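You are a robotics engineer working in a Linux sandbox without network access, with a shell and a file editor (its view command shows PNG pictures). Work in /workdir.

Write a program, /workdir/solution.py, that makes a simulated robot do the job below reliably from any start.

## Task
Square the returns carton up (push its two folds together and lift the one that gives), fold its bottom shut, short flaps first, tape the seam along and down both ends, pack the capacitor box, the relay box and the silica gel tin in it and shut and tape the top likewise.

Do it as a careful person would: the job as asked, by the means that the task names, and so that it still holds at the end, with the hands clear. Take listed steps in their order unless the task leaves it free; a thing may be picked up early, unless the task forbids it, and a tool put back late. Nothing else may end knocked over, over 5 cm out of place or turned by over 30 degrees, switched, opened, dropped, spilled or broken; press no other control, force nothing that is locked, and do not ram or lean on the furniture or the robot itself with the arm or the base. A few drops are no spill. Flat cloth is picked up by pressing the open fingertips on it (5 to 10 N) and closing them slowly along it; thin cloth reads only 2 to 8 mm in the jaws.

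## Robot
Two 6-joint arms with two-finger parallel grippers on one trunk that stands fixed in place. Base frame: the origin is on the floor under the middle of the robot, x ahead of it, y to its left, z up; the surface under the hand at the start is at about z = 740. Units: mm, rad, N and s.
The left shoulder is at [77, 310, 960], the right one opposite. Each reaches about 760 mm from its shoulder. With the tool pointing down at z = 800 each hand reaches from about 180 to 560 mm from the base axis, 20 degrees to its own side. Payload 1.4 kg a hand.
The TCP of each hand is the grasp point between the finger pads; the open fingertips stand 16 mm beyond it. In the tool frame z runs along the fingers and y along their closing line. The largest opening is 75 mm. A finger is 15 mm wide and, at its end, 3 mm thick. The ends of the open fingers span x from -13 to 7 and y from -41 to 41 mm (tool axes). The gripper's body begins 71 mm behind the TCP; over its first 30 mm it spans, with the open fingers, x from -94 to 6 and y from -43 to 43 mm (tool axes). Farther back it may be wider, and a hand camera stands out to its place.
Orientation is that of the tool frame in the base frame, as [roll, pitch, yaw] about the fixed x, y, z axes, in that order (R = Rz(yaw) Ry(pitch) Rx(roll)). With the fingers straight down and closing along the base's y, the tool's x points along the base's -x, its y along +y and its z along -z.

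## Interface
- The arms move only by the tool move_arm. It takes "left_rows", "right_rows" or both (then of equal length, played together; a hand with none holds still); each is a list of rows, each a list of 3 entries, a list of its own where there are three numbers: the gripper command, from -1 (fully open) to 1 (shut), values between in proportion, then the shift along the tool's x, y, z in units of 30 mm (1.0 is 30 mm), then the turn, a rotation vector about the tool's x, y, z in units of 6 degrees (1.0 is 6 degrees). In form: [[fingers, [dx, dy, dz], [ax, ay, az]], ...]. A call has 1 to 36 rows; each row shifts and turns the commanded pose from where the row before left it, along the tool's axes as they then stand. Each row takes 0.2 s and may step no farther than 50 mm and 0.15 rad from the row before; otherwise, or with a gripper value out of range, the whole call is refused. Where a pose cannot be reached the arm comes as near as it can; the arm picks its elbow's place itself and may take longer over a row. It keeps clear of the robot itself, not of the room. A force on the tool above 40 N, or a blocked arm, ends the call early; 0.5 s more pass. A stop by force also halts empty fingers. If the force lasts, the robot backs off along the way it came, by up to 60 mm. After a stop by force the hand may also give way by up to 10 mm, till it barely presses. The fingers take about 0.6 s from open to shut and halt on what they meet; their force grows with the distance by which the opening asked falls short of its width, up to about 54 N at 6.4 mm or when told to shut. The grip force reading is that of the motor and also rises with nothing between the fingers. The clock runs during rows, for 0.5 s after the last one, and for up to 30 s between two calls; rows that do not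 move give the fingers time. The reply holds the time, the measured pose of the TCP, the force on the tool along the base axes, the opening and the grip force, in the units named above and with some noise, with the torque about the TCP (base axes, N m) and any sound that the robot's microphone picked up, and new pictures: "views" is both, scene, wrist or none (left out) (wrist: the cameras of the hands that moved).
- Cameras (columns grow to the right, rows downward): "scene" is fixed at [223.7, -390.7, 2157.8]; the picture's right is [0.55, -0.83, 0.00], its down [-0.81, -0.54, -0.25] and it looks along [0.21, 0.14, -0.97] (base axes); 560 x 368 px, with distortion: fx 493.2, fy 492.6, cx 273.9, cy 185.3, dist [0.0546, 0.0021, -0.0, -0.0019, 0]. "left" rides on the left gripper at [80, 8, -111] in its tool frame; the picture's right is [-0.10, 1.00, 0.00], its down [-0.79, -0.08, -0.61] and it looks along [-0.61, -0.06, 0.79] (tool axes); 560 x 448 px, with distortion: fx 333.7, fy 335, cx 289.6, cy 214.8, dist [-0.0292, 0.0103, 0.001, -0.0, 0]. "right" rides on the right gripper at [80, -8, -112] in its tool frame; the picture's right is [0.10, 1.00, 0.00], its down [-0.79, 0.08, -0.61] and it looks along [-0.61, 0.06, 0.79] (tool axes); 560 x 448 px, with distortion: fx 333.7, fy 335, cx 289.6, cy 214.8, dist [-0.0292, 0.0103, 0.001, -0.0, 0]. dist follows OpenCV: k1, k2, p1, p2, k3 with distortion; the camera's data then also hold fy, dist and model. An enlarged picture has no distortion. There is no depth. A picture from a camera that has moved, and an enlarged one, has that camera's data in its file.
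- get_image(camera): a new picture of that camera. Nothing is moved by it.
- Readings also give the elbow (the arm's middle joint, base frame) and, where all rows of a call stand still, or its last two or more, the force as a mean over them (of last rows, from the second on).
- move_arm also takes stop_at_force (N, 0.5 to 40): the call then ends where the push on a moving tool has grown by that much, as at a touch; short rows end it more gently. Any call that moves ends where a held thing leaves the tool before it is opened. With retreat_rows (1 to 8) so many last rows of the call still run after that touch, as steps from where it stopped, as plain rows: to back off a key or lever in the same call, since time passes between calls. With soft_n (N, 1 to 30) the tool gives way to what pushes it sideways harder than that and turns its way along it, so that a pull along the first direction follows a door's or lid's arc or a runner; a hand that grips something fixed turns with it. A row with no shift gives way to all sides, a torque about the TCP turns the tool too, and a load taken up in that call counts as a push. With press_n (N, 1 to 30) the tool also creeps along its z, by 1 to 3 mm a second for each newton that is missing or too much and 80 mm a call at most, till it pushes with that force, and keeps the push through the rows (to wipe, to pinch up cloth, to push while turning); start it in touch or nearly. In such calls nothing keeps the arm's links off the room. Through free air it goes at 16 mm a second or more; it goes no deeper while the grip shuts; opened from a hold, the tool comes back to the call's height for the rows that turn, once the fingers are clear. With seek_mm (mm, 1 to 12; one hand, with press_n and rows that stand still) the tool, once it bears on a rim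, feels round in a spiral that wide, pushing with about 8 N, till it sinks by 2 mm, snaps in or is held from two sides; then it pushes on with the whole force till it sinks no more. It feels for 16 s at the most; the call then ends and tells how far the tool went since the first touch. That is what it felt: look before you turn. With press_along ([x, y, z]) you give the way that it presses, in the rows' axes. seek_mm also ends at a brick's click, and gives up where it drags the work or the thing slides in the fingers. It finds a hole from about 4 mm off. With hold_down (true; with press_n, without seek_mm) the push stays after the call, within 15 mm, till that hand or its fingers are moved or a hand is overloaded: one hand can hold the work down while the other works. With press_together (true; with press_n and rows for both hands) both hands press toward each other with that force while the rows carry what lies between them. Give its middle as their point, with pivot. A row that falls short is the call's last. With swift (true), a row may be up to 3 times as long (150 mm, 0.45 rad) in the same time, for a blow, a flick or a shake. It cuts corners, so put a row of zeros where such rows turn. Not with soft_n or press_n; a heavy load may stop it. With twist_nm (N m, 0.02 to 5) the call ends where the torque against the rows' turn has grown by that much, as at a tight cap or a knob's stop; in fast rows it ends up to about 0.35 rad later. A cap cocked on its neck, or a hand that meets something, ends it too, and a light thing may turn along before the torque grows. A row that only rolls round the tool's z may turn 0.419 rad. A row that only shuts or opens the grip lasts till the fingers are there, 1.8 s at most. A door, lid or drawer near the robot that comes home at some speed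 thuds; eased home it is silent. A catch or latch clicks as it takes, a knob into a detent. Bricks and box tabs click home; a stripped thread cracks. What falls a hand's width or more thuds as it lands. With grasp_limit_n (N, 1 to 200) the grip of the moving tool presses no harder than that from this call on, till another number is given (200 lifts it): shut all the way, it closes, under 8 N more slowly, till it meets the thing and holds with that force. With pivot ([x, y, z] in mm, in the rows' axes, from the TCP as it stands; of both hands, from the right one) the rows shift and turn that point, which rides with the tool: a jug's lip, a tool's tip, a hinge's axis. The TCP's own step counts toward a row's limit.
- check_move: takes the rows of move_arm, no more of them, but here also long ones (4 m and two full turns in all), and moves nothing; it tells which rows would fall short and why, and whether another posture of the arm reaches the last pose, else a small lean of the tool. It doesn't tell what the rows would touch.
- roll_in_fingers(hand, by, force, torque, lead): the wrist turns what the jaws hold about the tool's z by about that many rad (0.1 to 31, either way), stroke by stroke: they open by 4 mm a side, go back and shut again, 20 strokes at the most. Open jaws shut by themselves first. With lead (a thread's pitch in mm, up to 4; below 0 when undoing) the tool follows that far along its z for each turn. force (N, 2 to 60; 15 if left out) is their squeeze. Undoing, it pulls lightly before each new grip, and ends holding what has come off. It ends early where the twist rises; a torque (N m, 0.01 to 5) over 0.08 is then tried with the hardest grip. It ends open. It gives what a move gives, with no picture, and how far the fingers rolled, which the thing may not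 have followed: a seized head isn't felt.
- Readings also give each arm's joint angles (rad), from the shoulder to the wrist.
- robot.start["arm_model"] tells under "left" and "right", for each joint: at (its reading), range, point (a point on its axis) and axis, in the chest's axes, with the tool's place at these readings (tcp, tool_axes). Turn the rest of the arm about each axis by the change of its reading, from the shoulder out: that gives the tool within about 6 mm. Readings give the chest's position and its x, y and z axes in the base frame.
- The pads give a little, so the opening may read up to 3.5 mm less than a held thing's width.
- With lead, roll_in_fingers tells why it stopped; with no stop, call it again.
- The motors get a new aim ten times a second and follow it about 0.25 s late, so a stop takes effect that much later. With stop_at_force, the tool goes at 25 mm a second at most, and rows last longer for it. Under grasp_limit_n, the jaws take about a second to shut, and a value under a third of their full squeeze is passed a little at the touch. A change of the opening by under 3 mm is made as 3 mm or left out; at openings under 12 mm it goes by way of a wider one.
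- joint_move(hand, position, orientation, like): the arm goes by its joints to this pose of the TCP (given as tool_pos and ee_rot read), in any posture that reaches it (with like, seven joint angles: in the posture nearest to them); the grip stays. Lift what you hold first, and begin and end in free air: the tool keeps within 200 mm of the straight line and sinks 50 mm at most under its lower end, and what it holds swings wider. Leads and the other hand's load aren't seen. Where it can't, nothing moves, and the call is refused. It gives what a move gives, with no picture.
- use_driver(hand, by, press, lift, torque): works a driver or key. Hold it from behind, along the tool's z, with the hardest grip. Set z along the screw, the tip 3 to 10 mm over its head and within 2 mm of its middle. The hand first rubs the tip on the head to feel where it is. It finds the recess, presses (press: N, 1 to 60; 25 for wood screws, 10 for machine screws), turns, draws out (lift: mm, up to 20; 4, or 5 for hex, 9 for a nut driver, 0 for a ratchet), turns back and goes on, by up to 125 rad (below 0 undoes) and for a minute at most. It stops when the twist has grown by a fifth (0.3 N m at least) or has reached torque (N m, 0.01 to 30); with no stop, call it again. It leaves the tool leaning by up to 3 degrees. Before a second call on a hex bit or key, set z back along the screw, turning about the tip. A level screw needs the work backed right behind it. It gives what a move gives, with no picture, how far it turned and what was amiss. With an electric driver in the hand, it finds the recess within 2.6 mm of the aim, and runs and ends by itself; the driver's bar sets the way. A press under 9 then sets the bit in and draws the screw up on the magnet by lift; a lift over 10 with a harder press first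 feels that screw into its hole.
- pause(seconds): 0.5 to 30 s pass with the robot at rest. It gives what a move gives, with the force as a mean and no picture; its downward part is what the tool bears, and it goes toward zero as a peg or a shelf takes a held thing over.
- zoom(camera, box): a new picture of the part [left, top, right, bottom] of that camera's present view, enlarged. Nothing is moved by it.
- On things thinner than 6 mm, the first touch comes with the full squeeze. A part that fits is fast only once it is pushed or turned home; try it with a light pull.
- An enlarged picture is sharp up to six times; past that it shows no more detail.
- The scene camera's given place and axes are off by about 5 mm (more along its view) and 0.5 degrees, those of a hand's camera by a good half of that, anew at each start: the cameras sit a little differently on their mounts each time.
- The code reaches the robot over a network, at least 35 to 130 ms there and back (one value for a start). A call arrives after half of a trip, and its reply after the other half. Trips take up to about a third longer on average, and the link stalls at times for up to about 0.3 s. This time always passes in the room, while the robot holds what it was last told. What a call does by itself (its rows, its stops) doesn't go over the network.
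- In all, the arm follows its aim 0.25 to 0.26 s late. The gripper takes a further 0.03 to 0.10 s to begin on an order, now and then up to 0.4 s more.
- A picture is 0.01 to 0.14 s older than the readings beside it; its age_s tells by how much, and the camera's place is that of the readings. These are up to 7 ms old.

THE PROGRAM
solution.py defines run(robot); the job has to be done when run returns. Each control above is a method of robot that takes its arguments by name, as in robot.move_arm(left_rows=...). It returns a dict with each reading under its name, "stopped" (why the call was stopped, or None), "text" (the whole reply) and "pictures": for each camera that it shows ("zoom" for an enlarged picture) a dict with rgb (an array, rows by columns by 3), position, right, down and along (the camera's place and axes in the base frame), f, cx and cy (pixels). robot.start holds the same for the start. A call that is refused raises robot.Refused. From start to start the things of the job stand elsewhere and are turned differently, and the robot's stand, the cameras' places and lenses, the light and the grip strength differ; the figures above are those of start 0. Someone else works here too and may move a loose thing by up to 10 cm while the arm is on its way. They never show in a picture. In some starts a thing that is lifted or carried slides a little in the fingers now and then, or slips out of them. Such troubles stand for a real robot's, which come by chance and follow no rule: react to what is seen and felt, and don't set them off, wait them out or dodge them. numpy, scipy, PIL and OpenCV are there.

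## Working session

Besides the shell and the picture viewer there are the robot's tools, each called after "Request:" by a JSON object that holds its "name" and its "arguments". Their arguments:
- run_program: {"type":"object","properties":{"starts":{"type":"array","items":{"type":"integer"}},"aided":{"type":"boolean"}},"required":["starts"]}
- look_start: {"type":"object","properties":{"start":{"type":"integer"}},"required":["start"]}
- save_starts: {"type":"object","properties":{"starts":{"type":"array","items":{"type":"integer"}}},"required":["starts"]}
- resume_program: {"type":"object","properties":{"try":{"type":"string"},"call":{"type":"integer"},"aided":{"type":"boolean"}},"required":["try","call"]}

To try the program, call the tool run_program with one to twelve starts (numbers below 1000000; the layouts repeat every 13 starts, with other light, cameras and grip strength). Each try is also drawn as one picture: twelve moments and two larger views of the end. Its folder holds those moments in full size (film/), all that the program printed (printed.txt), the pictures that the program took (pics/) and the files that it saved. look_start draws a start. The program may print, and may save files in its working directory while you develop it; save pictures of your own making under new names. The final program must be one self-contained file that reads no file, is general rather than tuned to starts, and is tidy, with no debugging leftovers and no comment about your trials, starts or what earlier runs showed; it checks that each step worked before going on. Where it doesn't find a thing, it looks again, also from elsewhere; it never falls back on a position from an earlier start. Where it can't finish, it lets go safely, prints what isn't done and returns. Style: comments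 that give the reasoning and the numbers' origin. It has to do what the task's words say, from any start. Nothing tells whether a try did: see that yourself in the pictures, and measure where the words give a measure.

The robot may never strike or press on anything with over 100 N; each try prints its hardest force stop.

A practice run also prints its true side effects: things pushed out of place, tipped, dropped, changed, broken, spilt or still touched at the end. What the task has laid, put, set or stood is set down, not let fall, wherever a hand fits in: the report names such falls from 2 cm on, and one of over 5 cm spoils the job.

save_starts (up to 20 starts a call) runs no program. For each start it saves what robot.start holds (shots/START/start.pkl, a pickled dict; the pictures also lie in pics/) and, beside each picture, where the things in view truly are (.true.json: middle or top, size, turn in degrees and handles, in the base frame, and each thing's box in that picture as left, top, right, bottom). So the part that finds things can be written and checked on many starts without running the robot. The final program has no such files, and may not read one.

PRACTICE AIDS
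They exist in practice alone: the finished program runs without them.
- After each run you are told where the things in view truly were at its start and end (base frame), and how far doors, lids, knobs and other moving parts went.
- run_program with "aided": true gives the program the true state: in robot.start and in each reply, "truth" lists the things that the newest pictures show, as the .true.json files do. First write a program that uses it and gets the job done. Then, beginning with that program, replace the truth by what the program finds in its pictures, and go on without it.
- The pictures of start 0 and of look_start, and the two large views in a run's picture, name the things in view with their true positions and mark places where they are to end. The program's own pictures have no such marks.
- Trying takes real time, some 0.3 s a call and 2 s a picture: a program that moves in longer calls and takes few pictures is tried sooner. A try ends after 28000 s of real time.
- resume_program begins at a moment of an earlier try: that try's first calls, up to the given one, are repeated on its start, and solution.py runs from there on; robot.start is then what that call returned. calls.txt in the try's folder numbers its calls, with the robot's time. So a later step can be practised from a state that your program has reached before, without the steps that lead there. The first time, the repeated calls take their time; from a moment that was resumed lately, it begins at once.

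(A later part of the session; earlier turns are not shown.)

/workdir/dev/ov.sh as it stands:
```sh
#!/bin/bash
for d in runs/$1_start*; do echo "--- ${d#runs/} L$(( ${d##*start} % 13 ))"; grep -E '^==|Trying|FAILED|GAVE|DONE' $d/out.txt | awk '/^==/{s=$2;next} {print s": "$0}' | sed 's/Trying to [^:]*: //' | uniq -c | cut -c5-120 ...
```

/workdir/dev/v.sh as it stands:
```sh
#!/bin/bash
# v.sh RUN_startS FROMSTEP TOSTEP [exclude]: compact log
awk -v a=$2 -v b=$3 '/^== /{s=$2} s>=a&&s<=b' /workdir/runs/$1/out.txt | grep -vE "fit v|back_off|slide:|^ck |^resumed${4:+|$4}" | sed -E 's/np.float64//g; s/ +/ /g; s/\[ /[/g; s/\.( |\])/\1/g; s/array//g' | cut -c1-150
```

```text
truly, at the start (base frame, mm): capacitor box middle [608.0, 157.0, 769.0], turned 88.0 degrees; returns carton inside top [480.0, -129.0, 828.0], turned -115.0 degrees; relay box middle [476.0, 171.0, 766.0], turned -70.0 degrees; silica gel tin middle [333.0, 102.0, 767.0], turned -41.0 degrees; returns carton back bottom flap middle [364.0, -262.0, 752.0], turned to 0.0 degrees (shut 90.0, open 0.0); returns carton front bottom flap middle [435.0, -108.0, 742.0], turned to 0.0 degrees (shut 90.0, open 0.0); returns carton left bottom flap middle [453.0, -78.0, 749.0], turned to 0.0 degrees (shut 90.0, open 0.0); returns carton back wall middle [449.0, -302.0, 752.0], turned to 178.0 degrees (shut 90.0, open 0.0); returns carton left wall middle [535.0, -116.0, 749.0], turned to 2.0 degrees (shut 90.0, open 0.0); returns carton back top flap middle [534.0, -341.0, 752.0], turned to 0.0 degrees (shut 90.0, open 0.0); returns carton front top flap middle [605.0, -187.0, 742.0], turned to 0.0 degrees (shut 90.0, open 0.0); returns carton left top flap middle [617.0, -154.0, 749.0], turned to 0.0 degrees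 (shut 90.0, open 0.0); returns board middle [474.0, 170.0, 744.0], turned -70.0 degrees
truly, at the end (base frame, mm): returns carton middle [520.0, -118.0, 792.0], turned -54.0 degrees; returns carton left wall middle [379.0, -72.0, 792.0], turned to 88.7 degrees (shut 90.0, open 0.0); returns carton left top flap middle [405.0, -106.0, 839.0], turned to 90.0 degrees (shut 90.0, open 0.0); returns board middle [474.0, 170.0, 744.0], turned -70.0 degrees; returns carton left bottom flap middle [405.0, -106.0, 745.0], turned to 89.7 degrees (shut 90.0, open 0.0); red tape gun middle [471.0, -597.0, 769.0], turned -4.0 degrees; returns carton front top flap middle [485.0, -143.0, 843.0], turned to 90.3 degrees (shut 90.0, open 0.0); returns carton back top flap middle [416.0, -197.0, 843.0], turned to 90.2 degrees (shut 90.0, open 0.0); returns carton front bottom flap middle [485.0, -143.0, 742.0], turned to 90.0 degrees (shut 90.0, open 0.0); returns carton back bottom flap middle [416.0, -197.0, 742.0], turned to 90.0 degrees (shut 90.0, open 0.0); returns carton back wall middle [381.0, -223.0, 792.0], turned to 91.3 degrees (shut 90.0, open 0.0); returns carton right top flap middle [496.0, -234.0, 839.0], turned to 90.0 degrees (shut 90.0, open 0.0); returns carton right wall middle [522.0, -269.0, 792.0], turned to 88.7 degrees (shut 90.0, open 0.0)
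truly, parts that move: returns carton back bottom flap turns from 90 (shut) to 0 (open) degrees: 0 at the start, -10.2 to 90.3 on the way, 90 at the end; returns carton front bottom flap turns from 90 (shut) to 0 (open) degrees: 0 at the start, -8.9 to 90.3 on the way, 90 at the end; returns carton left bottom flap turns from 90 (shut) to 0 (open) degrees: 0 at the start, -20.8 to 123.6 on the way, 89.7 at the end; returns carton back wall turns from 90 (shut) to 0 (open) degrees: 178 at the start, 50.8 to 178 on the way, 91.3 at the end; returns carton left wall turns from 90 (shut) to 0 (open) degrees: 2 at the start, 2 to 129.2 on the way, 88.7 at the end; returns carton back top flap turns from 90 (shut) to 0 (open) degrees: 0 at the start, -0.7 to 90.3 on the way, 90.2 at the end; returns carton front top flap turns from 90 (shut) to 0 (open) degrees: 0 at the start, -18.9 to 90.3 on the way, 90.3 at the end; returns carton left top flap turns from 90 (shut) to 0 (open) degrees: 0 at the start, 0 to 115.6 on the way, 90 at the end

start 131: the program ran to its end; ended at 1324 s after 712 calls; force stops 0; side effects: none; picture: runs/102_start131/film.png
truly, at the start (base frame, mm): returns carton middle [414.0, -127.0, 742.0], turned -115.0 degrees; capacitor box middle [470.0, 149.0, 769.0], turned 34.0 degrees; returns carton inside top [374.0, -108.0, 828.0], turned -115.0 degrees; relay box middle [350.0, 190.0, 766.0], turned -103.0 degrees; silica gel tin middle [309.0, 97.0, 768.0], turned 163.0 degrees; returns carton front bottom flap middle [330.0, -87.0, 742.0], turned to 0.0 degrees (shut 90.0, open 0.0); returns carton left bottom flap middle [348.0, -57.0, 749.0], turned to 0.0 degrees (shut 90.0, open 0.0); returns carton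 back bottom flap middle [257.0, -240.0, 752.0], turned to 0.0 degrees (shut 90.0, open 0.0); returns carton left wall middle [429.0, -95.0, 749.0], turned to 2.0 degrees (shut 90.0, open 0.0); returns board middle [348.0, 191.0, 744.0], turned -103.0 degrees; returns carton back wall middle [341.0, -281.0, 752.0], turned to 178.0 degrees (shut 90.0, open 0.0); returns carton left top flap middle [511.0, -134.0, 749.0], turned to 0.0 degrees (shut 90.0, open 0.0); returns carton front top flap middle [499.0, -168.0, 742.0], turned to 0.0 degrees (shut 90.0, open 0.0); returns carton back top flap middle [426.0, -321.0, 752.0], turned to 0.0 degrees (shut 90.0, open 0.0)
truly, at the end (base frame, mm): returns carton middle [511.0, -111.0, 792.0], turned -49.0 degrees; returns carton left wall middle [365.0, -76.0, 792.0], turned to 89.9 degrees (shut 90.0, open 0.0); returns carton left top flap middle [394.0, -109.0, 839.0], turned to 90.0 degrees (shut 90.0, open 0.0); returns board middle [348.0, 191.0, 744.0], turned -103.0 degrees; returns carton left bottom flap middle [394.0, -109.0, 745.0], turned to 89.7 degrees (shut 90.0, open 0.0); returns carton front top flap middle [478.0, -139.0, 843.0], turned to 90.3 degrees (shut 90.0, open 0.0); returns carton back top flap middle [412.0, -197.0, 843.0], turned to 90.2 degrees (shut 90.0, open 0.0); red tape gun middle [391.0, -554.0, 769.0], turned -14.0 degrees; returns carton back wall middle [380.0, -225.0, 792.0], turned to 90.1 degrees (shut 90.0, open 0.0); returns carton front bottom flap middle [478.0, -139.0, 742.0], turned to 90.0 degrees (shut 90.0, open 0.0); returns carton back bottom flap middle [412.0, -197.0, 742.0], turned to 90.0 degrees (shut 90.0, open 0.0); returns carton right top flap middle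 [497.0, -227.0, 839.0], turned to 90.0 degrees (shut 90.0, open 0.0); returns carton right wall middle [525.0, -260.0, 792.0], turned to 89.9 degrees (shut 90.0, open 0.0)
truly, parts that move: returns carton front bottom flap turns from 90 (shut) to 0 (open) degrees: 0 at the start, -7.6 to 90.3 on the way, 90 at the end; returns carton left bottom flap turns from 90 (shut) to 0 (open) degrees: 0 at the start, -19.2 to 122.1 on the way, 89.7 at the end; returns carton back bottom flap turns from 90 (shut) to 0 (open) degrees: 0 at the start, -8.8 to 90.3 on the way, 90 at the end; returns carton left wall turns from 90 (shut) to 0 (open) degrees: 2 at the start, 2 to 132.2 on the way, 89.9 at the end; returns carton back wall turns from 90 (shut) to 0 (open) degrees: 178 at the start, 47.8 to 178 on the way, 90.1 at the end; returns carton left top flap turns from 90 (shut) to 0 (open) degrees: 0 at the start, -0.9 to 108.1 on the way, 90 at the end; returns carton front top flap turns from 90 (shut) to 0 (open) degrees: 0 at the start, -21.1 to 90.3 on the way, 90.3 at the end; returns carton back top flap turns from 90 (shut) to 0 (open) degrees: 0 at the start, -1.2 to 90.3 on the way, 90.2 at the end

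start 132: the program ran to its end; ended at 1372 s after 706 calls; force stops 0; side effects: none; picture: runs/102_start132/film.png
truly, at the start (base frame, mm): returns carton middle [487.0, -145.0, 742.0], turned -102.0 degrees; capacitor box middle [422.0, 82.0, 767.0], turned -87.0 degrees; returns carton inside top [443.0, -137.0, 828.0], turned -102.0 degrees; relay box middle [549.0, 168.0, 766.0], turned -68.0 degrees; silica gel tin middle [411.0, 208.0, 770.0], turned -26.0 degrees; returns carton front bottom flap middle [395.0, -127.0, 742.0], turned to 0.0 degrees (shut 90.0, open 0.0); returns carton left bottom flap middle [406.0, -93.0, 749.0], turned to 0.0 degrees (shut 90.0, open 0.0); returns carton back bottom flap middle [361.0, -293.0, 752.0], turned to 0.0 degrees (shut 90.0, open 0.0); returns carton left wall middle [494.0, -111.0, 749.0], turned to 2.0 degrees (shut 90.0, open 0.0); returns carton back wall middle [453.0, -312.0, 752.0], turned to 178.0 degrees (shut 90.0, open 0.0); returns board middle [547.0, 168.0, 744.0], turned -68.0 degrees; returns carton left top flap middle [582.0, -129.0, 749.0], turned to 0.0 degrees (shut 90.0, open 0.0); returns carton front top flap middle [579.0, -164.0, 742.0], turned to 0.0 degrees (shut 90.0, open 0.0); returns carton back top flap middle [545.0, -331.0, 752.0], turned to 0.0 degrees (shut 90.0, open 0.0)
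truly, at the end (base frame, mm): returns carton middle [522.0, -123.0, 792.0], turned -51.0 degrees; returns carton left wall middle [379.0, -84.0, 792.0], turned to 88.7 degrees (shut 90.0, open 0.0); returns carton left top flap middle [407.0, -117.0, 839.0], turned to 90.0 degrees (shut 90.0, open 0.0); returns carton left bottom flap middle [407.0, -117.0, 745.0], turned to 89.7 degrees (shut 90.0, open 0.0); returns carton front top flap middle [489.0, -150.0, 843.0], turned to 90.3 degrees (shut 90.0, open 0.0); red tape gun middle [517.0, -607.0, 769.0], turned 20.0 degrees; returns carton back top flap middle [423.0, -208.0, 843.0], turned to 90.2 degrees (shut 90.0, open 0.0); returns carton back wall middle [390.0, -235.0, 792.0], turned to 91.3 degrees (shut 90.0, open 0.0); returns carton front bottom flap middle [489.0, -150.0, 742.0], turned to 90.0 degrees (shut 90.0, open 0.0); returns carton back bottom flap middle [423.0, -208.0, 742.0], turned to 90.0 degrees (shut 90.0, open 0.0); returns board middle [547.0, 168.0, 744.0], turned -68.0 degrees; returns carton right top flap middle [505.0, -240.0, 839.0], turned to 90.0 degrees (shut 90.0, open 0.0); returns carton right wall middle [533.0, -274.0, 792.0], turned to 88.7 degrees (shut 90.0, open 0.0)
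truly, parts that move: returns carton front bottom flap turns from 90 (shut) to 0 (open) degrees: 0 at the start, -9.5 to 90.3 on the way, 90 at the end; returns carton left bottom flap turns from 90 (shut) to 0 (open) degrees: 0 at the start, -19.2 to 124.3 on the way, 89.7 at the end; returns carton back bottom flap turns from 90 (shut) to 0 (open) degrees: 0 at the start, -10.6 to 90.3 on the way, 90 at the end; returns carton left wall turns from 90 (shut) to 0 (open) degrees: 2 at the start, 2 to 128 on the way, 88.7 at the end; returns carton back wall turns from 90 (shut) to 0 (open) degrees: 178 at the start, 52 to 178 on the way, 91.3 at the end; returns carton left top flap turns from 90 (shut) to 0 (open) degrees: 0 at the start, 0 to 112.9 on the way, 90 at the end; returns carton front top flap turns from 90 (shut) to 0 (open) degrees: 0 at the start, -17.4 to 90.3 on the way, 90.3 at the end; returns carton back top flap turns from 90 (shut) to 0 (open) degrees: 0 at the start, -2.2 to 90.3 on the way, 90.2 at the end

start 133: the program ran to its end; ended at 1360 s after 715 calls; force stops 0; side effects: none; picture: runs/102_start133/film.png
truly, at the start (base frame, mm): returns carton middle [476.0, -154.0, 742.0], turned -54.0 degrees; capacitor box middle [585.0, 170.0, 769.0], turned 16.0 degrees; returns carton inside top [440.0, -180.0, 828.0], turned -54.0 degrees; relay box middle [505.0, 101.0, 766.0], turned -76.0 degrees; silica gel tin middle [374.0, 95.0, 771.0], turned 38.0 degrees; returns carton left bottom flap middle [383.0, -178.0, 749.0], turned to 0.0 degrees (shut 90.0, open 0.0); returns carton front bottom flap middle [400.0, -209.0, 742.0], turned to 0.0 degrees (shut 90.0, open 0.0); returns carton left wall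 middle [456.0, -126.0, 749.0], turned to 2.0 degrees (shut 90.0, open 0.0); returns carton left top flap middle [529.0, -73.0, 749.0], turned to 0.0 degrees (shut 90.0, open 0.0); returns carton back bottom flap middle [500.0, -347.0, 752.0], turned to 0.0 degrees (shut 90.0, open 0.0); returns carton front top flap middle [552.0, -99.0, 742.0], turned to 0.0 degrees (shut 90.0, open 0.0); returns carton back wall middle [576.0, -292.0, 752.0], turned to 178.0 degrees (shut 90.0, open 0.0); returns board middle [503.0, 101.0, 744.0], turned -76.0 degrees; returns carton back top flap middle [652.0, -237.0, 752.0], turned to 0.0 degrees (shut 90.0, open 0.0)
truly, at the end (base frame, mm): returns carton middle [505.0, -132.0, 792.0], turned -53.0 degrees; returns carton left wall middle [363.0, -89.0, 792.0], turned to 88.7 degrees (shut 90.0, open 0.0); returns carton left top flap middle [390.0, -123.0, 839.0], turned to 90.0 degrees (shut 90.0, open 0.0); returns carton left bottom flap middle [390.0, -123.0, 745.0], turned to 89.7 degrees (shut 90.0, open 0.0); red tape gun middle [490.0, -665.0, 769.0], turned -10.0 degrees; returns carton back top flap middle [403.0, -214.0, 843.0], turned to 90.2 degrees (shut 90.0, open 0.0); returns carton front top flap middle [470.0, -158.0, 843.0], turned to 90.3 degrees (shut 90.0, open 0.0); returns board middle [503.0, 101.0, 744.0], turned -76.0 degrees; returns carton back wall middle [368.0, -240.0, 792.0], turned to 91.3 degrees (shut 90.0, open 0.0); returns carton back bottom flap middle [403.0, -214.0, 742.0], turned to 90.0 degrees (shut 90.0, open 0.0); returns carton front bottom flap middle [470.0, -158.0, 742.0], turned to 90.0 degrees (shut 90.0, open 0.0); returns carton right top flap middle [483.0, -249.0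, 839.0], turned to 90.0 degrees (shut 90.0, open 0.0); returns carton right wall middle [510.0, -283.0, 792.0], turned to 88.7 degrees (shut 90.0, open 0.0)
truly, parts that move: returns carton left bottom flap turns from 90 (shut) to 0 (open) degrees: 0 at the start, -19.4 to 125.1 on the way, 89.7 at the end; returns carton front bottom flap turns from 90 (shut) to 0 (open) degrees: 0 at the start, -7.1 to 90.3 on the way, 90 at the end; returns carton left wall turns from 90 (shut) to 0 (open) degrees: 2 at the start, 2 to 129.3 on the way, 88.7 at the end; returns carton left top flap turns from 90 (shut) to 0 (open) degrees: 0 at the start, 0 to 114.1 on the way, 90 at the end; returns carton back bottom flap turns from 90 (shut) to 0 (open) degrees: 0 at the start, -9.9 to 90.3 on the way, 90 at the end; returns carton front top flap turns from 90 (shut) to 0 (open) degrees: 0 at the start, -14.6 to 90.3 on the way, 90.3 at the end; returns carton back wall turns from 90 (shut) to 0 (open) degrees: 178 at the start, 50.7 to 178 on the way, 91.3 at the end; returns carton back top flap turns from 90 (shut) to 0 (open) degrees: 0 at the start, 0 to 90.3 on the way, 90.2 at the end

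start 134: the program ran to its end; ended at 897 s after 417 calls; force stops 0; side effects: none; picture: runs/102_start134/film.png
truly, at the start (base frame, mm): returns carton middle [429.0, -274.0, 742.0], turned -98.0 degrees; capacitor box middle [499.0, -38.0, 769.0], turned -115.0 degrees; returns carton inside top [385.0, -268.0, 828.0], turned -98.0 degrees; relay box middle [448.0, 64.0, 766.0], turned -110.0 degrees; silica gel tin middle [293.0, 137.0, 763.0], turned 147.0 degrees; returns carton left bottom flap middle [345.0, -227.0, 749.0], turned to 0.0 degrees (shut 90.0, open 0.0); returns carton front bottom flap middle [336.0, -261.0, 742.0], turned to 0.0 degrees (shut 90.0, open 0.0); returns carton left wall middle [434.0, -239.0, 749.0], turned to 2.0 degrees (shut 90.0, open 0.0); returns carton back bottom flap middle [312.0, -429.0, 752.0], turned to 0.0 degrees (shut 90.0, open 0.0); returns carton left top flap middle [523.0, -252.0, 749.0], turned to 0.0 degrees (shut 90.0, open 0.0); returns carton back wall middle [405.0, -442.0, 752.0], turned to 178.0 degrees (shut 90.0, open 0.0); returns carton front top flap middle [522.0, -288.0, 742.0], turned to 0.0 degrees (shut 90.0, open 0.0); returns carton back top flap middle [498.0, -456.0, 752.0], turned to 0.0 degrees (shut 90.0, open 0.0); returns board middle [446.0, 65.0, 744.0], turned -110.0 degrees
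truly, at the end (base frame, mm): returns carton middle [340.0, -279.0, 876.0], turned -49.0 degrees; capacitor box middle [501.0, -33.0, 769.0], turned -109.0 degrees; returns carton inside top [406.0, -222.0, 921.0], turned -49.0 degrees; relay box middle [448.0, 64.0, 766.0], turned -110.0 degrees; silica gel tin middle [293.0, 137.0, 763.0], turned 147.0 degrees; red tape gun middle [442.0, -699.0, 769.0], turned 9.0 degrees; returns board middle [446.0, 65.0, 744.0], turned -110.0 degrees; returns carton left wall middle [327.0, -131.0, 876.0], turned to 88.7 degrees (shut 90.0, open 0.0); returns carton left bottom flap middle [355.0, -165.0, 924.0], turned to 88.4 degrees (shut 90.0, open 0.0); returns carton back bottom flap middle [449.0, -190.0, 955.0], turned to 50.6 degrees (shut 90.0, open 0.0); returns carton right wall middle [487.0, -316.0, 876.0], turned to 88.7 degrees (shut 90.0, open 0.0); returns carton right top flap middle [487.0, -316.0, 787.0], turned to 0.1 degrees (shut 90.0, open 0.0); returns carton back wall middle [474.0, -168.0, 876.0], turned to 91.3 degrees (shut 90.0, open 0.0); returns carton left top flap middle [328.0, -132.0, 787.0], turned to 0.4 degrees (shut 90.0, open 0.0)
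truly, parts that move: returns carton left bottom flap turns from 90 (shut) to 0 (open) degrees: 0 at the start, -19.3 to 117.1 on the way, 88.4 at the end; returns carton front bottom flap turns from 90 (shut) to 0 (open) degrees: 0 at the start, -9.6 to 90.3 on the way, 52.8 at the end; returns carton left wall turns from 90 (shut) to 0 (open) degrees: 2 at the start, 2 to 125.6 on the way, 88.7 at the end; returns carton back bottom flap turns from 90 (shut) to 0 (open) degrees: 0 at the start, -10.2 to 90.3 on the way, 50.6 at the end; returns carton left top flap turns from 90 (shut) to 0 (open) degrees: 0 at the start, 0 to 1.8 on the way, 0.4 at the end; returns carton back wall turns from 90 (shut) to 0 (open) degrees: 178 at the start, 54.4 to 178 on the way, 91.3 at the end; returns carton front top flap turns from 90 (shut) to 0 (open) degrees: 0 at the start, -2.9 to 7.1 on the way, 0.3 at the end; returns carton back top flap turns from 90 (shut) to 0 (open) degrees: 0 at the start, -0.2 to 4.5 on the way, 0.2 at the end

start 135: the program ran to its end; ended at 1464 s after 736 calls; force stops 0; side effects: none; picture: runs/102_start135/film.png
truly, at the start (base frame, mm): returns carton middle [468.0, -130.0, 742.0], turned -85.0 degrees; capacitor box middle [630.0, 83.0, 769.0], turned -83.0 degrees; returns carton inside top [424.0, -133.0, 828.0], turned -85.0 degrees; relay box middle [538.0, 147.0, 766.0], turned -92.0 degrees; silica gel tin middle [425.0, 216.0, 771.0], turned 142.0 degrees; returns carton front bottom flap middle [375.0, -137.0, 742.0], turned to 0.0 degrees (shut 90.0, open 0.0); returns carton left bottom flap middle [376.0, -102.0, 749.0], turned to 0.0 degrees (shut 90.0, open 0.0); returns carton back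 bottom flap middle [389.0, -306.0, 752.0], turned to 0.0 degrees (shut 90.0, open 0.0); returns carton left wall middle [466.0, -95.0, 749.0], turned to 2.0 degrees (shut 90.0, open 0.0); returns carton back wall middle [482.0, -299.0, 752.0], turned to 178.0 degrees (shut 90.0, open 0.0); returns carton front top flap middle [562.0, -122.0, 742.0], turned to 0.0 degrees (shut 90.0, open 0.0); returns carton left top flap middle [555.0, -87.0, 749.0], turned to 0.0 degrees (shut 90.0, open 0.0); returns carton back top flap middle [576.0, -291.0, 752.0], turned to 0.0 degrees (shut 90.0, open 0.0)
truly, at the end (base frame, mm): returns carton middle [521.0, -132.0, 792.0], turned -52.0 degrees; returns carton left wall middle [378.0, -89.0, 792.0], turned to 89.9 degrees (shut 90.0, open 0.0); returns carton left top flap middle [404.0, -123.0, 839.0], turned to 90.0 degrees (shut 90.0, open 0.0); returns carton left bottom flap middle [404.0, -123.0, 745.0], turned to 89.7 degrees (shut 90.0, open 0.0); returns carton front top flap middle [487.0, -158.0, 843.0], turned to 90.3 degrees (shut 90.0, open 0.0); red tape gun middle [557.0, -592.0, 769.0], turned 4.0 degrees; returns carton back top flap middle [418.0, -212.0, 843.0], turned to 90.2 degrees (shut 90.0, open 0.0); returns carton back wall middle [384.0, -239.0, 792.0], turned to 90.1 degrees (shut 90.0, open 0.0); returns board middle [536.0, 147.0, 744.0], turned -92.0 degrees; returns carton front bottom flap middle [487.0, -158.0, 742.0], turned to 90.0 degrees (shut 90.0, open 0.0); returns carton back bottom flap middle [418.0, -212.0, 742.0], turned to 90.0 degrees (shut 90.0, open 0.0); returns carton right top flap middle [501.0, -247.0, 839.0], turned to 90.0 degrees (shut 90.0, open 0.0); returns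 carton right wall middle [527.0, -282.0, 792.0], turned to 89.9 degrees (shut 90.0, open 0.0)
truly, parts that move: returns carton front bottom flap turns from 90 (shut) to 0 (open) degrees: 0 at the start, -8.4 to 90.3 on the way, 90 at the end; returns carton left bottom flap turns from 90 (shut) to 0 (open) degrees: 0 at the start, -18.7 to 124.1 on the way, 89.7 at the end; returns carton back bottom flap turns from 90 (shut) to 0 (open) degrees: 0 at the start, -9.9 to 90.3 on the way, 90 at the end; returns carton left wall turns from 90 (shut) to 0 (open) degrees: 2 at the start, 2 to 126.8 on the way, 89.9 at the end; returns carton back wall turns from 90 (shut) to 0 (open) degrees: 178 at the start, 53.2 to 178 on the way, 90.1 at the end; returns carton front top flap turns from 90 (shut) to 0 (open) degrees: 0 at the start, -21.2 to 90.3 on the way, 90.3 at the end; returns carton left top flap turns from 90 (shut) to 0 (open) degrees: 0 at the start, 0 to 110.7 on the way, 90 at the end; returns carton back top flap turns from 90 (shut) to 0 (open) degrees: 0 at the start, -1.1 to 90.3 on the way, 90.2 at the end

start 136: the program ran to its end; ended at 1448 s after 753 calls; force stops 0; side effects: none; picture: runs/102_start136/film.png
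truly, at the start (base frame, mm): returns carton middle [491.0, -7.0, 742.0], turned -85.0 degrees; capacitor box middle [599.0, 328.0, 769.0], turned -21.0 degrees; returns carton inside top [446.0, -11.0, 828.0], turned -85.0 degrees; relay box middle [494.0, 263.0, 766.0], turned -79.0 degrees; silica gel tin middle [611.0, 190.0, 769.0], turned -178.0 degrees; returns carton front bottom flap middle [397.0, -15.0, 742.0], turned to 0.0 degrees (shut 90.0, open 0.0); returns carton left bottom flap middle [398.0, 21.0, 749.0], turned to 0.0 degrees (shut 90.0, open 0.0); returns carton back bottom flap middle [412.0, -184.0, 752.0], turned to 0.0 degrees (shut 90.0, open 0.0); returns carton left wall middle [488.0, 28.0, 749.0], turned to 2.0 degrees (shut 90.0, open 0.0); returns carton back wall middle [505.0, -176.0, 752.0], turned to 178.0 degrees (shut 90.0, open 0.0); returns carton left top flap middle [578.0, 36.0, 749.0], turned to 0.0 degrees (shut 90.0, open 0.0); returns carton front top flap middle [584.0, 1.0, 742.0], turned to 0.0 degrees (shut 90.0, open 0.0); returns carton back top flap middle [599.0, -168.0, 752.0], turned to 0.0 degrees (shut 90.0, open 0.0)
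truly, at the end (base frame, mm): returns carton middle [533.0, -117.0, 792.0], turned -49.0 degrees; returns carton left wall middle [388.0, -81.0, 792.0], turned to 89.6 degrees (shut 90.0, open 0.0); returns carton left top flap middle [416.0, -114.0, 839.0], turned to 90.0 degrees (shut 90.0, open 0.0); returns carton left bottom flap middle [416.0, -114.0, 745.0], turned to 89.7 degrees (shut 90.0, open 0.0); red tape gun middle [502.0, -474.0, 769.0], turned -13.0 degrees; returns carton front top flap middle [500.0, -145.0, 843.0], turned to 90.3 degrees (shut 90.0, open 0.0); returns carton back top flap middle [434.0, -202.0, 843.0], turned to 90.2 degrees (shut 90.0, open 0.0); returns carton right top flap middle [518.0, -233.0, 839.0], turned to 90.0 degrees (shut 90.0, open 0.0); returns carton back wall middle [401.0, -230.0, 792.0], turned to 90.4 degrees (shut 90.0, open 0.0); returns carton front bottom flap middle [500.0, -145.0, 742.0], turned to 90.0 degrees (shut 90.0, open 0.0); returns carton back bottom flap middle [434.0, -202.0, 742.0], turned to 90.0 degrees (shut 90.0, open 0.0); returns carton right wall middle [546.0, -266.0, 792.0], turned to 89.6 degrees (shut 90.0, open 0.0); returns board middle [492.0, 263.0, 744.0], turned -79.0 degrees
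truly, parts that move: returns carton front bottom flap turns from 90 (shut) to 0 (open) degrees: 0 at the start, -8.6 to 90.3 on the way, 90 at the end; returns carton left bottom flap turns from 90 (shut) to 0 (open) degrees: 0 at the start, -18.9 to 121.9 on the way, 89.7 at the end; returns carton back bottom flap turns from 90 (shut) to 0 (open) degrees: 0 at the start, -9.4 to 90.3 on the way, 90 at the end; returns carton left wall turns from 90 (shut) to 0 (open) degrees: 2 at the start, 2 to 129 on the way, 89.6 at the end; returns carton back wall turns from 90 (shut) to 0 (open) degrees: 178 at the start, 51 to 178 on the way, 90.4 at the end; returns carton left top flap turns from 90 (shut) to 0 (open) degrees: 0 at the start, 0 to 112.4 on the way, 90 at the end; returns carton front top flap turns from 90 (shut) to 0 (open) degrees: 0 at the start, -14.1 to 90.3 on the way, 90.3 at the end; returns carton back top flap turns from 90 (shut) to 0 (open) degrees: 0 at the start, -0.5 to 90.3 on the way, 90.2 at the end

start 137: the program ran to its end; ended at 1288 s after 672 calls; force stops 0; side effects: none; picture: runs/102_start137/film.png
truly, at the start (base frame, mm): returns carton middle [315.0, -110.0, 742.0], turned -92.0 degrees; capacitor box middle [507.0, 168.0, 769.0], turned -67.0 degrees; returns carton inside top [271.0, -108.0, 828.0], turned -92.0 degrees; relay box middle [387.0, 141.0, 766.0], turned -81.0 degrees; silica gel tin middle [274.0, 119.0, 771.0], turned 143.0 degrees; returns carton left wall middle [317.0, -74.0, 749.0], turned to 2.0 degrees (shut 90.0, open 0.0); returns carton back wall middle [309.0, -279.0, 752.0], turned to 178.0 degrees (shut 90.0, open 0.0); returns carton front bottom flap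 middle [222.0, -106.0, 742.0], turned to 0.0 degrees (shut 90.0, open 0.0); returns carton left bottom flap middle [227.0, -71.0, 749.0], turned to 0.0 degrees (shut 90.0, open 0.0); returns carton back bottom flap middle [215.0, -276.0, 752.0], turned to 0.0 degrees (shut 90.0, open 0.0); returns carton front top flap middle [409.0, -113.0, 742.0], turned to 0.0 degrees (shut 90.0, open 0.0); returns carton left top flap middle [406.0, -78.0, 749.0], turned to 0.0 degrees (shut 90.0, open 0.0); returns carton back top flap middle [403.0, -283.0, 752.0], turned to 0.0 degrees (shut 90.0, open 0.0); returns board middle [385.0, 141.0, 744.0], turned -81.0 degrees
truly, at the end (base frame, mm): returns carton middle [536.0, -113.0, 792.0], turned -51.0 degrees; returns carton left wall middle [392.0, -76.0, 792.0], turned to 88.9 degrees (shut 90.0, open 0.0); returns carton left top flap middle [420.0, -109.0, 839.0], turned to 90.0 degrees (shut 90.0, open 0.0); returns board middle [385.0, 141.0, 744.0], turned -81.0 degrees; returns carton left bottom flap middle [420.0, -109.0, 745.0], turned to 89.7 degrees (shut 90.0, open 0.0); returns carton front top flap middle [502.0, -141.0, 843.0], turned to 90.3 degrees (shut 90.0, open 0.0); returns carton back top flap middle [437.0, -199.0, 843.0], turned to 90.2 degrees (shut 90.0, open 0.0); red tape gun middle [366.0, -609.0, 769.0], turned -8.0 degrees; returns carton back wall middle [403.0, -226.0, 792.0], turned to 91.1 degrees (shut 90.0, open 0.0); returns carton front bottom flap middle [502.0, -141.0, 742.0], turned to 90.0 degrees (shut 90.0, open 0.0); returns carton back bottom flap middle [437.0, -199.0, 742.0], turned to 90.0 degrees (shut 90.0, open 0.0); returns carton right top flap middle [519.0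, -231.0, 839.0], turned to 90.0 degrees (shut 90.0, open 0.0); returns carton right wall middle [547.0, -264.0, 792.0], turned to 88.9 degrees (shut 90.0, open 0.0)
truly, parts that move: returns carton left wall turns from 90 (shut) to 0 (open) degrees: 2 at the start, 2 to 129.3 on the way, 88.9 at the end; returns carton back wall turns from 90 (shut) to 0 (open) degrees: 178 at the start, 50.7 to 178 on the way, 91.1 at the end; returns carton front bottom flap turns from 90 (shut) to 0 (open) degrees: 0 at the start, -10.2 to 90.3 on the way, 90 at the end; returns carton left bottom flap turns from 90 (shut) to 0 (open) degrees: 0 at the start, -17.7 to 122.1 on the way, 89.7 at the end; returns carton back bottom flap turns from 90 (shut) to 0 (open) degrees: 0 at the start, -10.5 to 90.3 on the way, 90 at the end; returns carton front top flap turns from 90 (shut) to 0 (open) degrees: 0 at the start, -15.1 to 90.3 on the way, 90.3 at the end; returns carton left top flap turns from 90 (shut) to 0 (open) degrees: 0 at the start, 0 to 114 on the way, 90 at the end; returns carton back top flap turns from 90 (shut) to 0 (open) degrees: 0 at the start, -3.2 to 90.3 on the way, 90.2 at the end

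start 138: the program ran to its end; ended at 1106 s after 650 calls; force stops 0; side effects: w capacitor box is still touched; picture: runs/102_start138/film.png
truly, at the start (base frame, mm): returns carton middle [435.0, -224.0, 742.0], turned -92.0 degrees; capacitor box middle [573.0, 7.0, 769.0], turned 3.0 degrees; returns carton inside top [390.0, -223.0, 828.0], turned -92.0 degrees; relay box middle [480.0, 104.0, 766.0], turned -108.0 degrees; silica gel tin middle [401.0, 77.0, 771.0], turned 65.0 degrees; returns carton front bottom flap middle [341.0, -221.0, 742.0], turned to 0.0 degrees (shut 90.0, open 0.0); returns carton left bottom flap middle [346.0, -186.0, 749.0], turned to 0.0 degrees (shut 90.0, open 0.0); returns carton back bottom flap middle [335.0, -391.0, 752.0], turned to 0.0 degrees (shut 90.0, open 0.0); returns carton left wall middle [436.0, -189.0, 749.0], turned to 2.0 degrees (shut 90.0, open 0.0); returns carton back wall middle [428.0, -394.0, 752.0], turned to 178.0 degrees (shut 90.0, open 0.0); returns carton left top flap middle [526.0, -193.0, 749.0], turned to 0.0 degrees (shut 90.0, open 0.0); returns carton front top flap middle [528.0, -228.0, 742.0], turned to 0.0 degrees (shut 90.0, open 0.0); returns carton back top flap middle [522.0, -398.0, 752.0], turned to 0.0 degrees (shut 90.0, open 0.0); returns board middle [478.0, 105.0, 744.0], turned -108.0 degrees
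truly, at the end (base frame, mm): returns carton middle [532.0, -185.0, 792.0], turned -87.0 degrees; capacitor box middle [568.0, 3.0, 800.0], turned 2.0 degrees; returns carton inside top [445.0, -189.0, 748.0], turned -87.0 degrees; relay box middle [480.0, 104.0, 766.0], turned -108.0 degrees; silica gel tin middle [401.0, 76.0, 771.0], turned 65.0 degrees; returns carton right top flap middle [452.0, -314.0, 882.0], turned to 0.0 degrees (shut 90.0, open 0.0); returns board middle [478.0, 105.0, 744.0], turned -108.0 degrees; returns carton left wall middle [438.0, -71.0, 792.0], turned to 87.9 degrees (shut 90.0, open 0.0); returns carton left top flap middle [438.0, -71.0, 882.0], turned to -0.1 degrees (shut 90.0, open 0.0); returns carton left bottom flap middle [442.0, -114.0, 746.0], turned to 89.9 degrees (shut 90.0, open 0.0); returns carton front top flap middle [532.0, -185.0, 886.0], turned to -0.0 degrees (shut 90.0, open 0.0); returns carton right wall middle [452.0, -314.0, 792.0], turned to 87.9 degrees (shut 90.0, open 0.0); returns carton back top flap middle [360.0, -200.0, 886.0], turned to 1.0 degrees (shut 90.0, open 0.0); returns carton front bottom flap middle [489.0, -187.0, 742.0], turned to 90.2 degrees (shut 90.0, open 0.0); returns carton right bottom flap middle [448.0, -271.0, 746.0], turned to 89.9 degrees (shut 90.0, open 0.0); returns carton back wall middle [359.0, -200.0, 792.0], turned to 92.1 degrees (shut 90.0, open 0.0)
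truly, parts that move: returns carton front bottom flap turns from 90 (shut) to 0 (open) degrees: 0 at the start, -9.4 to 90.3 on the way, 90.2 at the end; returns carton left bottom flap turns from 90 (shut) to 0 (open) degrees: 0 at the start, -19.2 to 120.2 on the way, 89.9 at the end; returns carton back bottom flap turns from 90 (shut) to 0 (open) degrees: 0 at the start, -9 to 90.3 on the way, 90.2 at the end; returns carton left wall turns from 90 (shut) to 0 (open) degrees: 2 at the start, 2 to 129.1 on the way, 87.9 at the end; returns carton back wall turns from 90 (shut) to 0 (open) degrees: 178 at the start, 50.9 to 178 on the way, 92.1 at the end; returns carton left top flap turns from 90 (shut) to 0 (open) degrees: 0 at the start, -0.1 to 0 on the way, -0.1 at the end; returns carton front top flap turns from 90 (shut) to 0 (open) degrees: 0 at the start, -3.2 to 8.2 on the way, -0 at the end; returns carton back top flap turns from 90 (shut) to 0 (open) degrees: 0 at the start, -0.2 to 3.6 on the way, 1 at the end
```

```bash
cd /workdir; dev/ov.sh 102
```

```text
--- 102_start126 L9
  1 7: the tape does not cover the seam and both ends.
  1 16: DONE
--- 102_start128 L11
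  1 16: DONE
--- 102_start129 L12
  1 9: there was no room to pass the capacitor box on.
  1 9: the capacitor box is not in the hand.
  3 9: a pose is out of the left arm's reach.
  1 9: GAVE UP pack the capacitor box
--- 102_start130 L0
  2 7: the tape does not cover the seam and both ends.
  1 16: DONE
--- 102_start131 L1
  1 16: DONE
--- 102_start132 L2
  1 16: DONE
--- 102_start133 L3
  1 16: DONE
--- 102_start134 L4
  4 1: the carton's fold did not give.
  5 7: the tape gun is not where it was.
  1 7: GAVE UP tape the bottom
--- 102_start135 L5
  2 10: the relay box is not in the hand.
  1 16: DONE
--- 102_start136 L6
  1 11: the silica gel tin is not where it was.
  1 16: DONE
--- 102_start137 L7
  1 16: DONE
--- 102_start138 L8
  2 7: the tape does not cover the seam and both ends.
  5 9: the capacitor box is not in the hand.
  1 9: GAVE UP pack the capacitor box
  5 9: the capacitor box is not in the hand.
```

```bash
cd /workdir; dev/v.sh 102_start138 9 9 | head -70; grep -h "taped\|band" runs/102_start{126,130,138}/out.txt
```

```text
== 9 pack the capacitor box call=589 t=1033 real=2254 cpu=99
 look t=1033 C(446,-184,y4,p90,s86)
 T KBF=90 cap[573 7 769]y3t0 [532 -185 792] y3 t90 mid=[445 -193] FBF=90 LBF=90 LW=88 rel[480 104 766]y-108t0 RBF=90 sil[401 77 771]y65t0
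 grip (0, 25, 0) [12.3 31.4 37.1 12.6 -0 -0 ]
 grip 15 (0, 30, -20) [330 170 786] 60 (0, 30, 0)
 solid v065_solid cap([575 15 788],y3) cap([570 14 788],y3) 0.77
 take_good:52 t=1041 | l [583 10 809] e=[2 0 3] F=[-4 1 0]
 T KBF=90 cap[573 7 769]y3t0 [532 -185 792] y3 t90 mid=[445 -193] FBF=90 LBF=90 LW=88 rel[480 104 766]y-108t0 RBF=90 sil[401 77 771]y65t0
 land:106 STOP t=1046 | l [584 11 763] e=[0 0 0] F=[-1 0 3]
 land left 763
 take_good:58 t=1047 | l [584 11 765] e=[2 0 -3] F=[1 -1 -1]
 T KBF=90 cap[573 7 769]y3t0 [532 -185 792] y3 t90 mid=[445 -193] FBF=90 LBF=90 LW=88 rel[480 104 766]y-108t0 RBF=90 sil[401 77 771]y65t0
 take_good:59 t=1050 | l [584 11 766] e=[3 0 -1] F=[-1 1 1] w=61.6
 T KBF=90 cap[574 3 769]y3t1 [532 -185 792] y3 t90 mid=[445 -193] FBF=90 LBF=90 LW=88 rel[480 104 766]y-108t0 RBF=90 sil[401 76 771]y65t0
 take_good:61 t=1052 | l [581 12 816] e=[0 1 -6] F=[0 -1 -2] w=59.0
 T KBF=90 cap[571 3 810]y2t1 [532 -185 792] y3 t90 mid=[445 -193] FBF=90 LW=88 rel[480 104 766]y-108t0 RBF=90 sil[401 76 771]y65t0
Trying to pack the capacitor box: the capacitor box is not in the hand.
Trying to pack the capacitor box: the capacitor box is not in the hand.
Trying to pack the capacitor box: the capacitor box is not in the hand.
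Trying to pack the capacitor box: the capacitor box is not in the hand.
Trying to pack the capacitor box: the capacitor box is not in the hand.
GAVE UP pack the capacitor box
 T cap[569 5 801]y3t0 [532 -185 792] y3 t90 mid=[445 -193] FBF=90 LBF=90 LW=88 rel[480 104 766]y-108t0 RBF=90 sil[401 76 771]y65t0
Trying to stand back: the capacitor box is not in the hand.
Trying to stand back: the capacitor box is not in the hand.
Trying to stand back: the capacitor box is not in the hand.
Trying to stand back: the capacitor box is not in the hand.
Trying to stand back: the capacitor box is not in the hand.
END t=1106
 T end cap[568 3 800]y2t0 [532 -185 792] y3 t90 mid=[445 -193] FBF=90 LBF=90 LW=88 rel[480 104 766]y-108t0 RBF=90 sil[401 76 771]y65t0
      band 0.99 0 1
      taped True [60, 8]
      taped True [60, 6]
      band 0.99 0 1
      taped True [59, 60]
      band 1.0 2 2
      taped True [104, 106]
      band 0.99 6 3
      taped True [60, 18]
      taped True [60, 39]
      band 1.0 5 3
      taped True [58, 0]
      taped True [58, 0]
      band 0.99 4 2
      taped True [58, 57]
      band 1.0 3 2
      taped True [102, 102]
      band 0.99 2 1
      taped True [58, 47]
      taped True [58, 47]
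      band 1.0 -1 0
      taped True [58, 0]
      taped True [58, 0]
      band 0.98 2 1
      taped True [58, 56]
```

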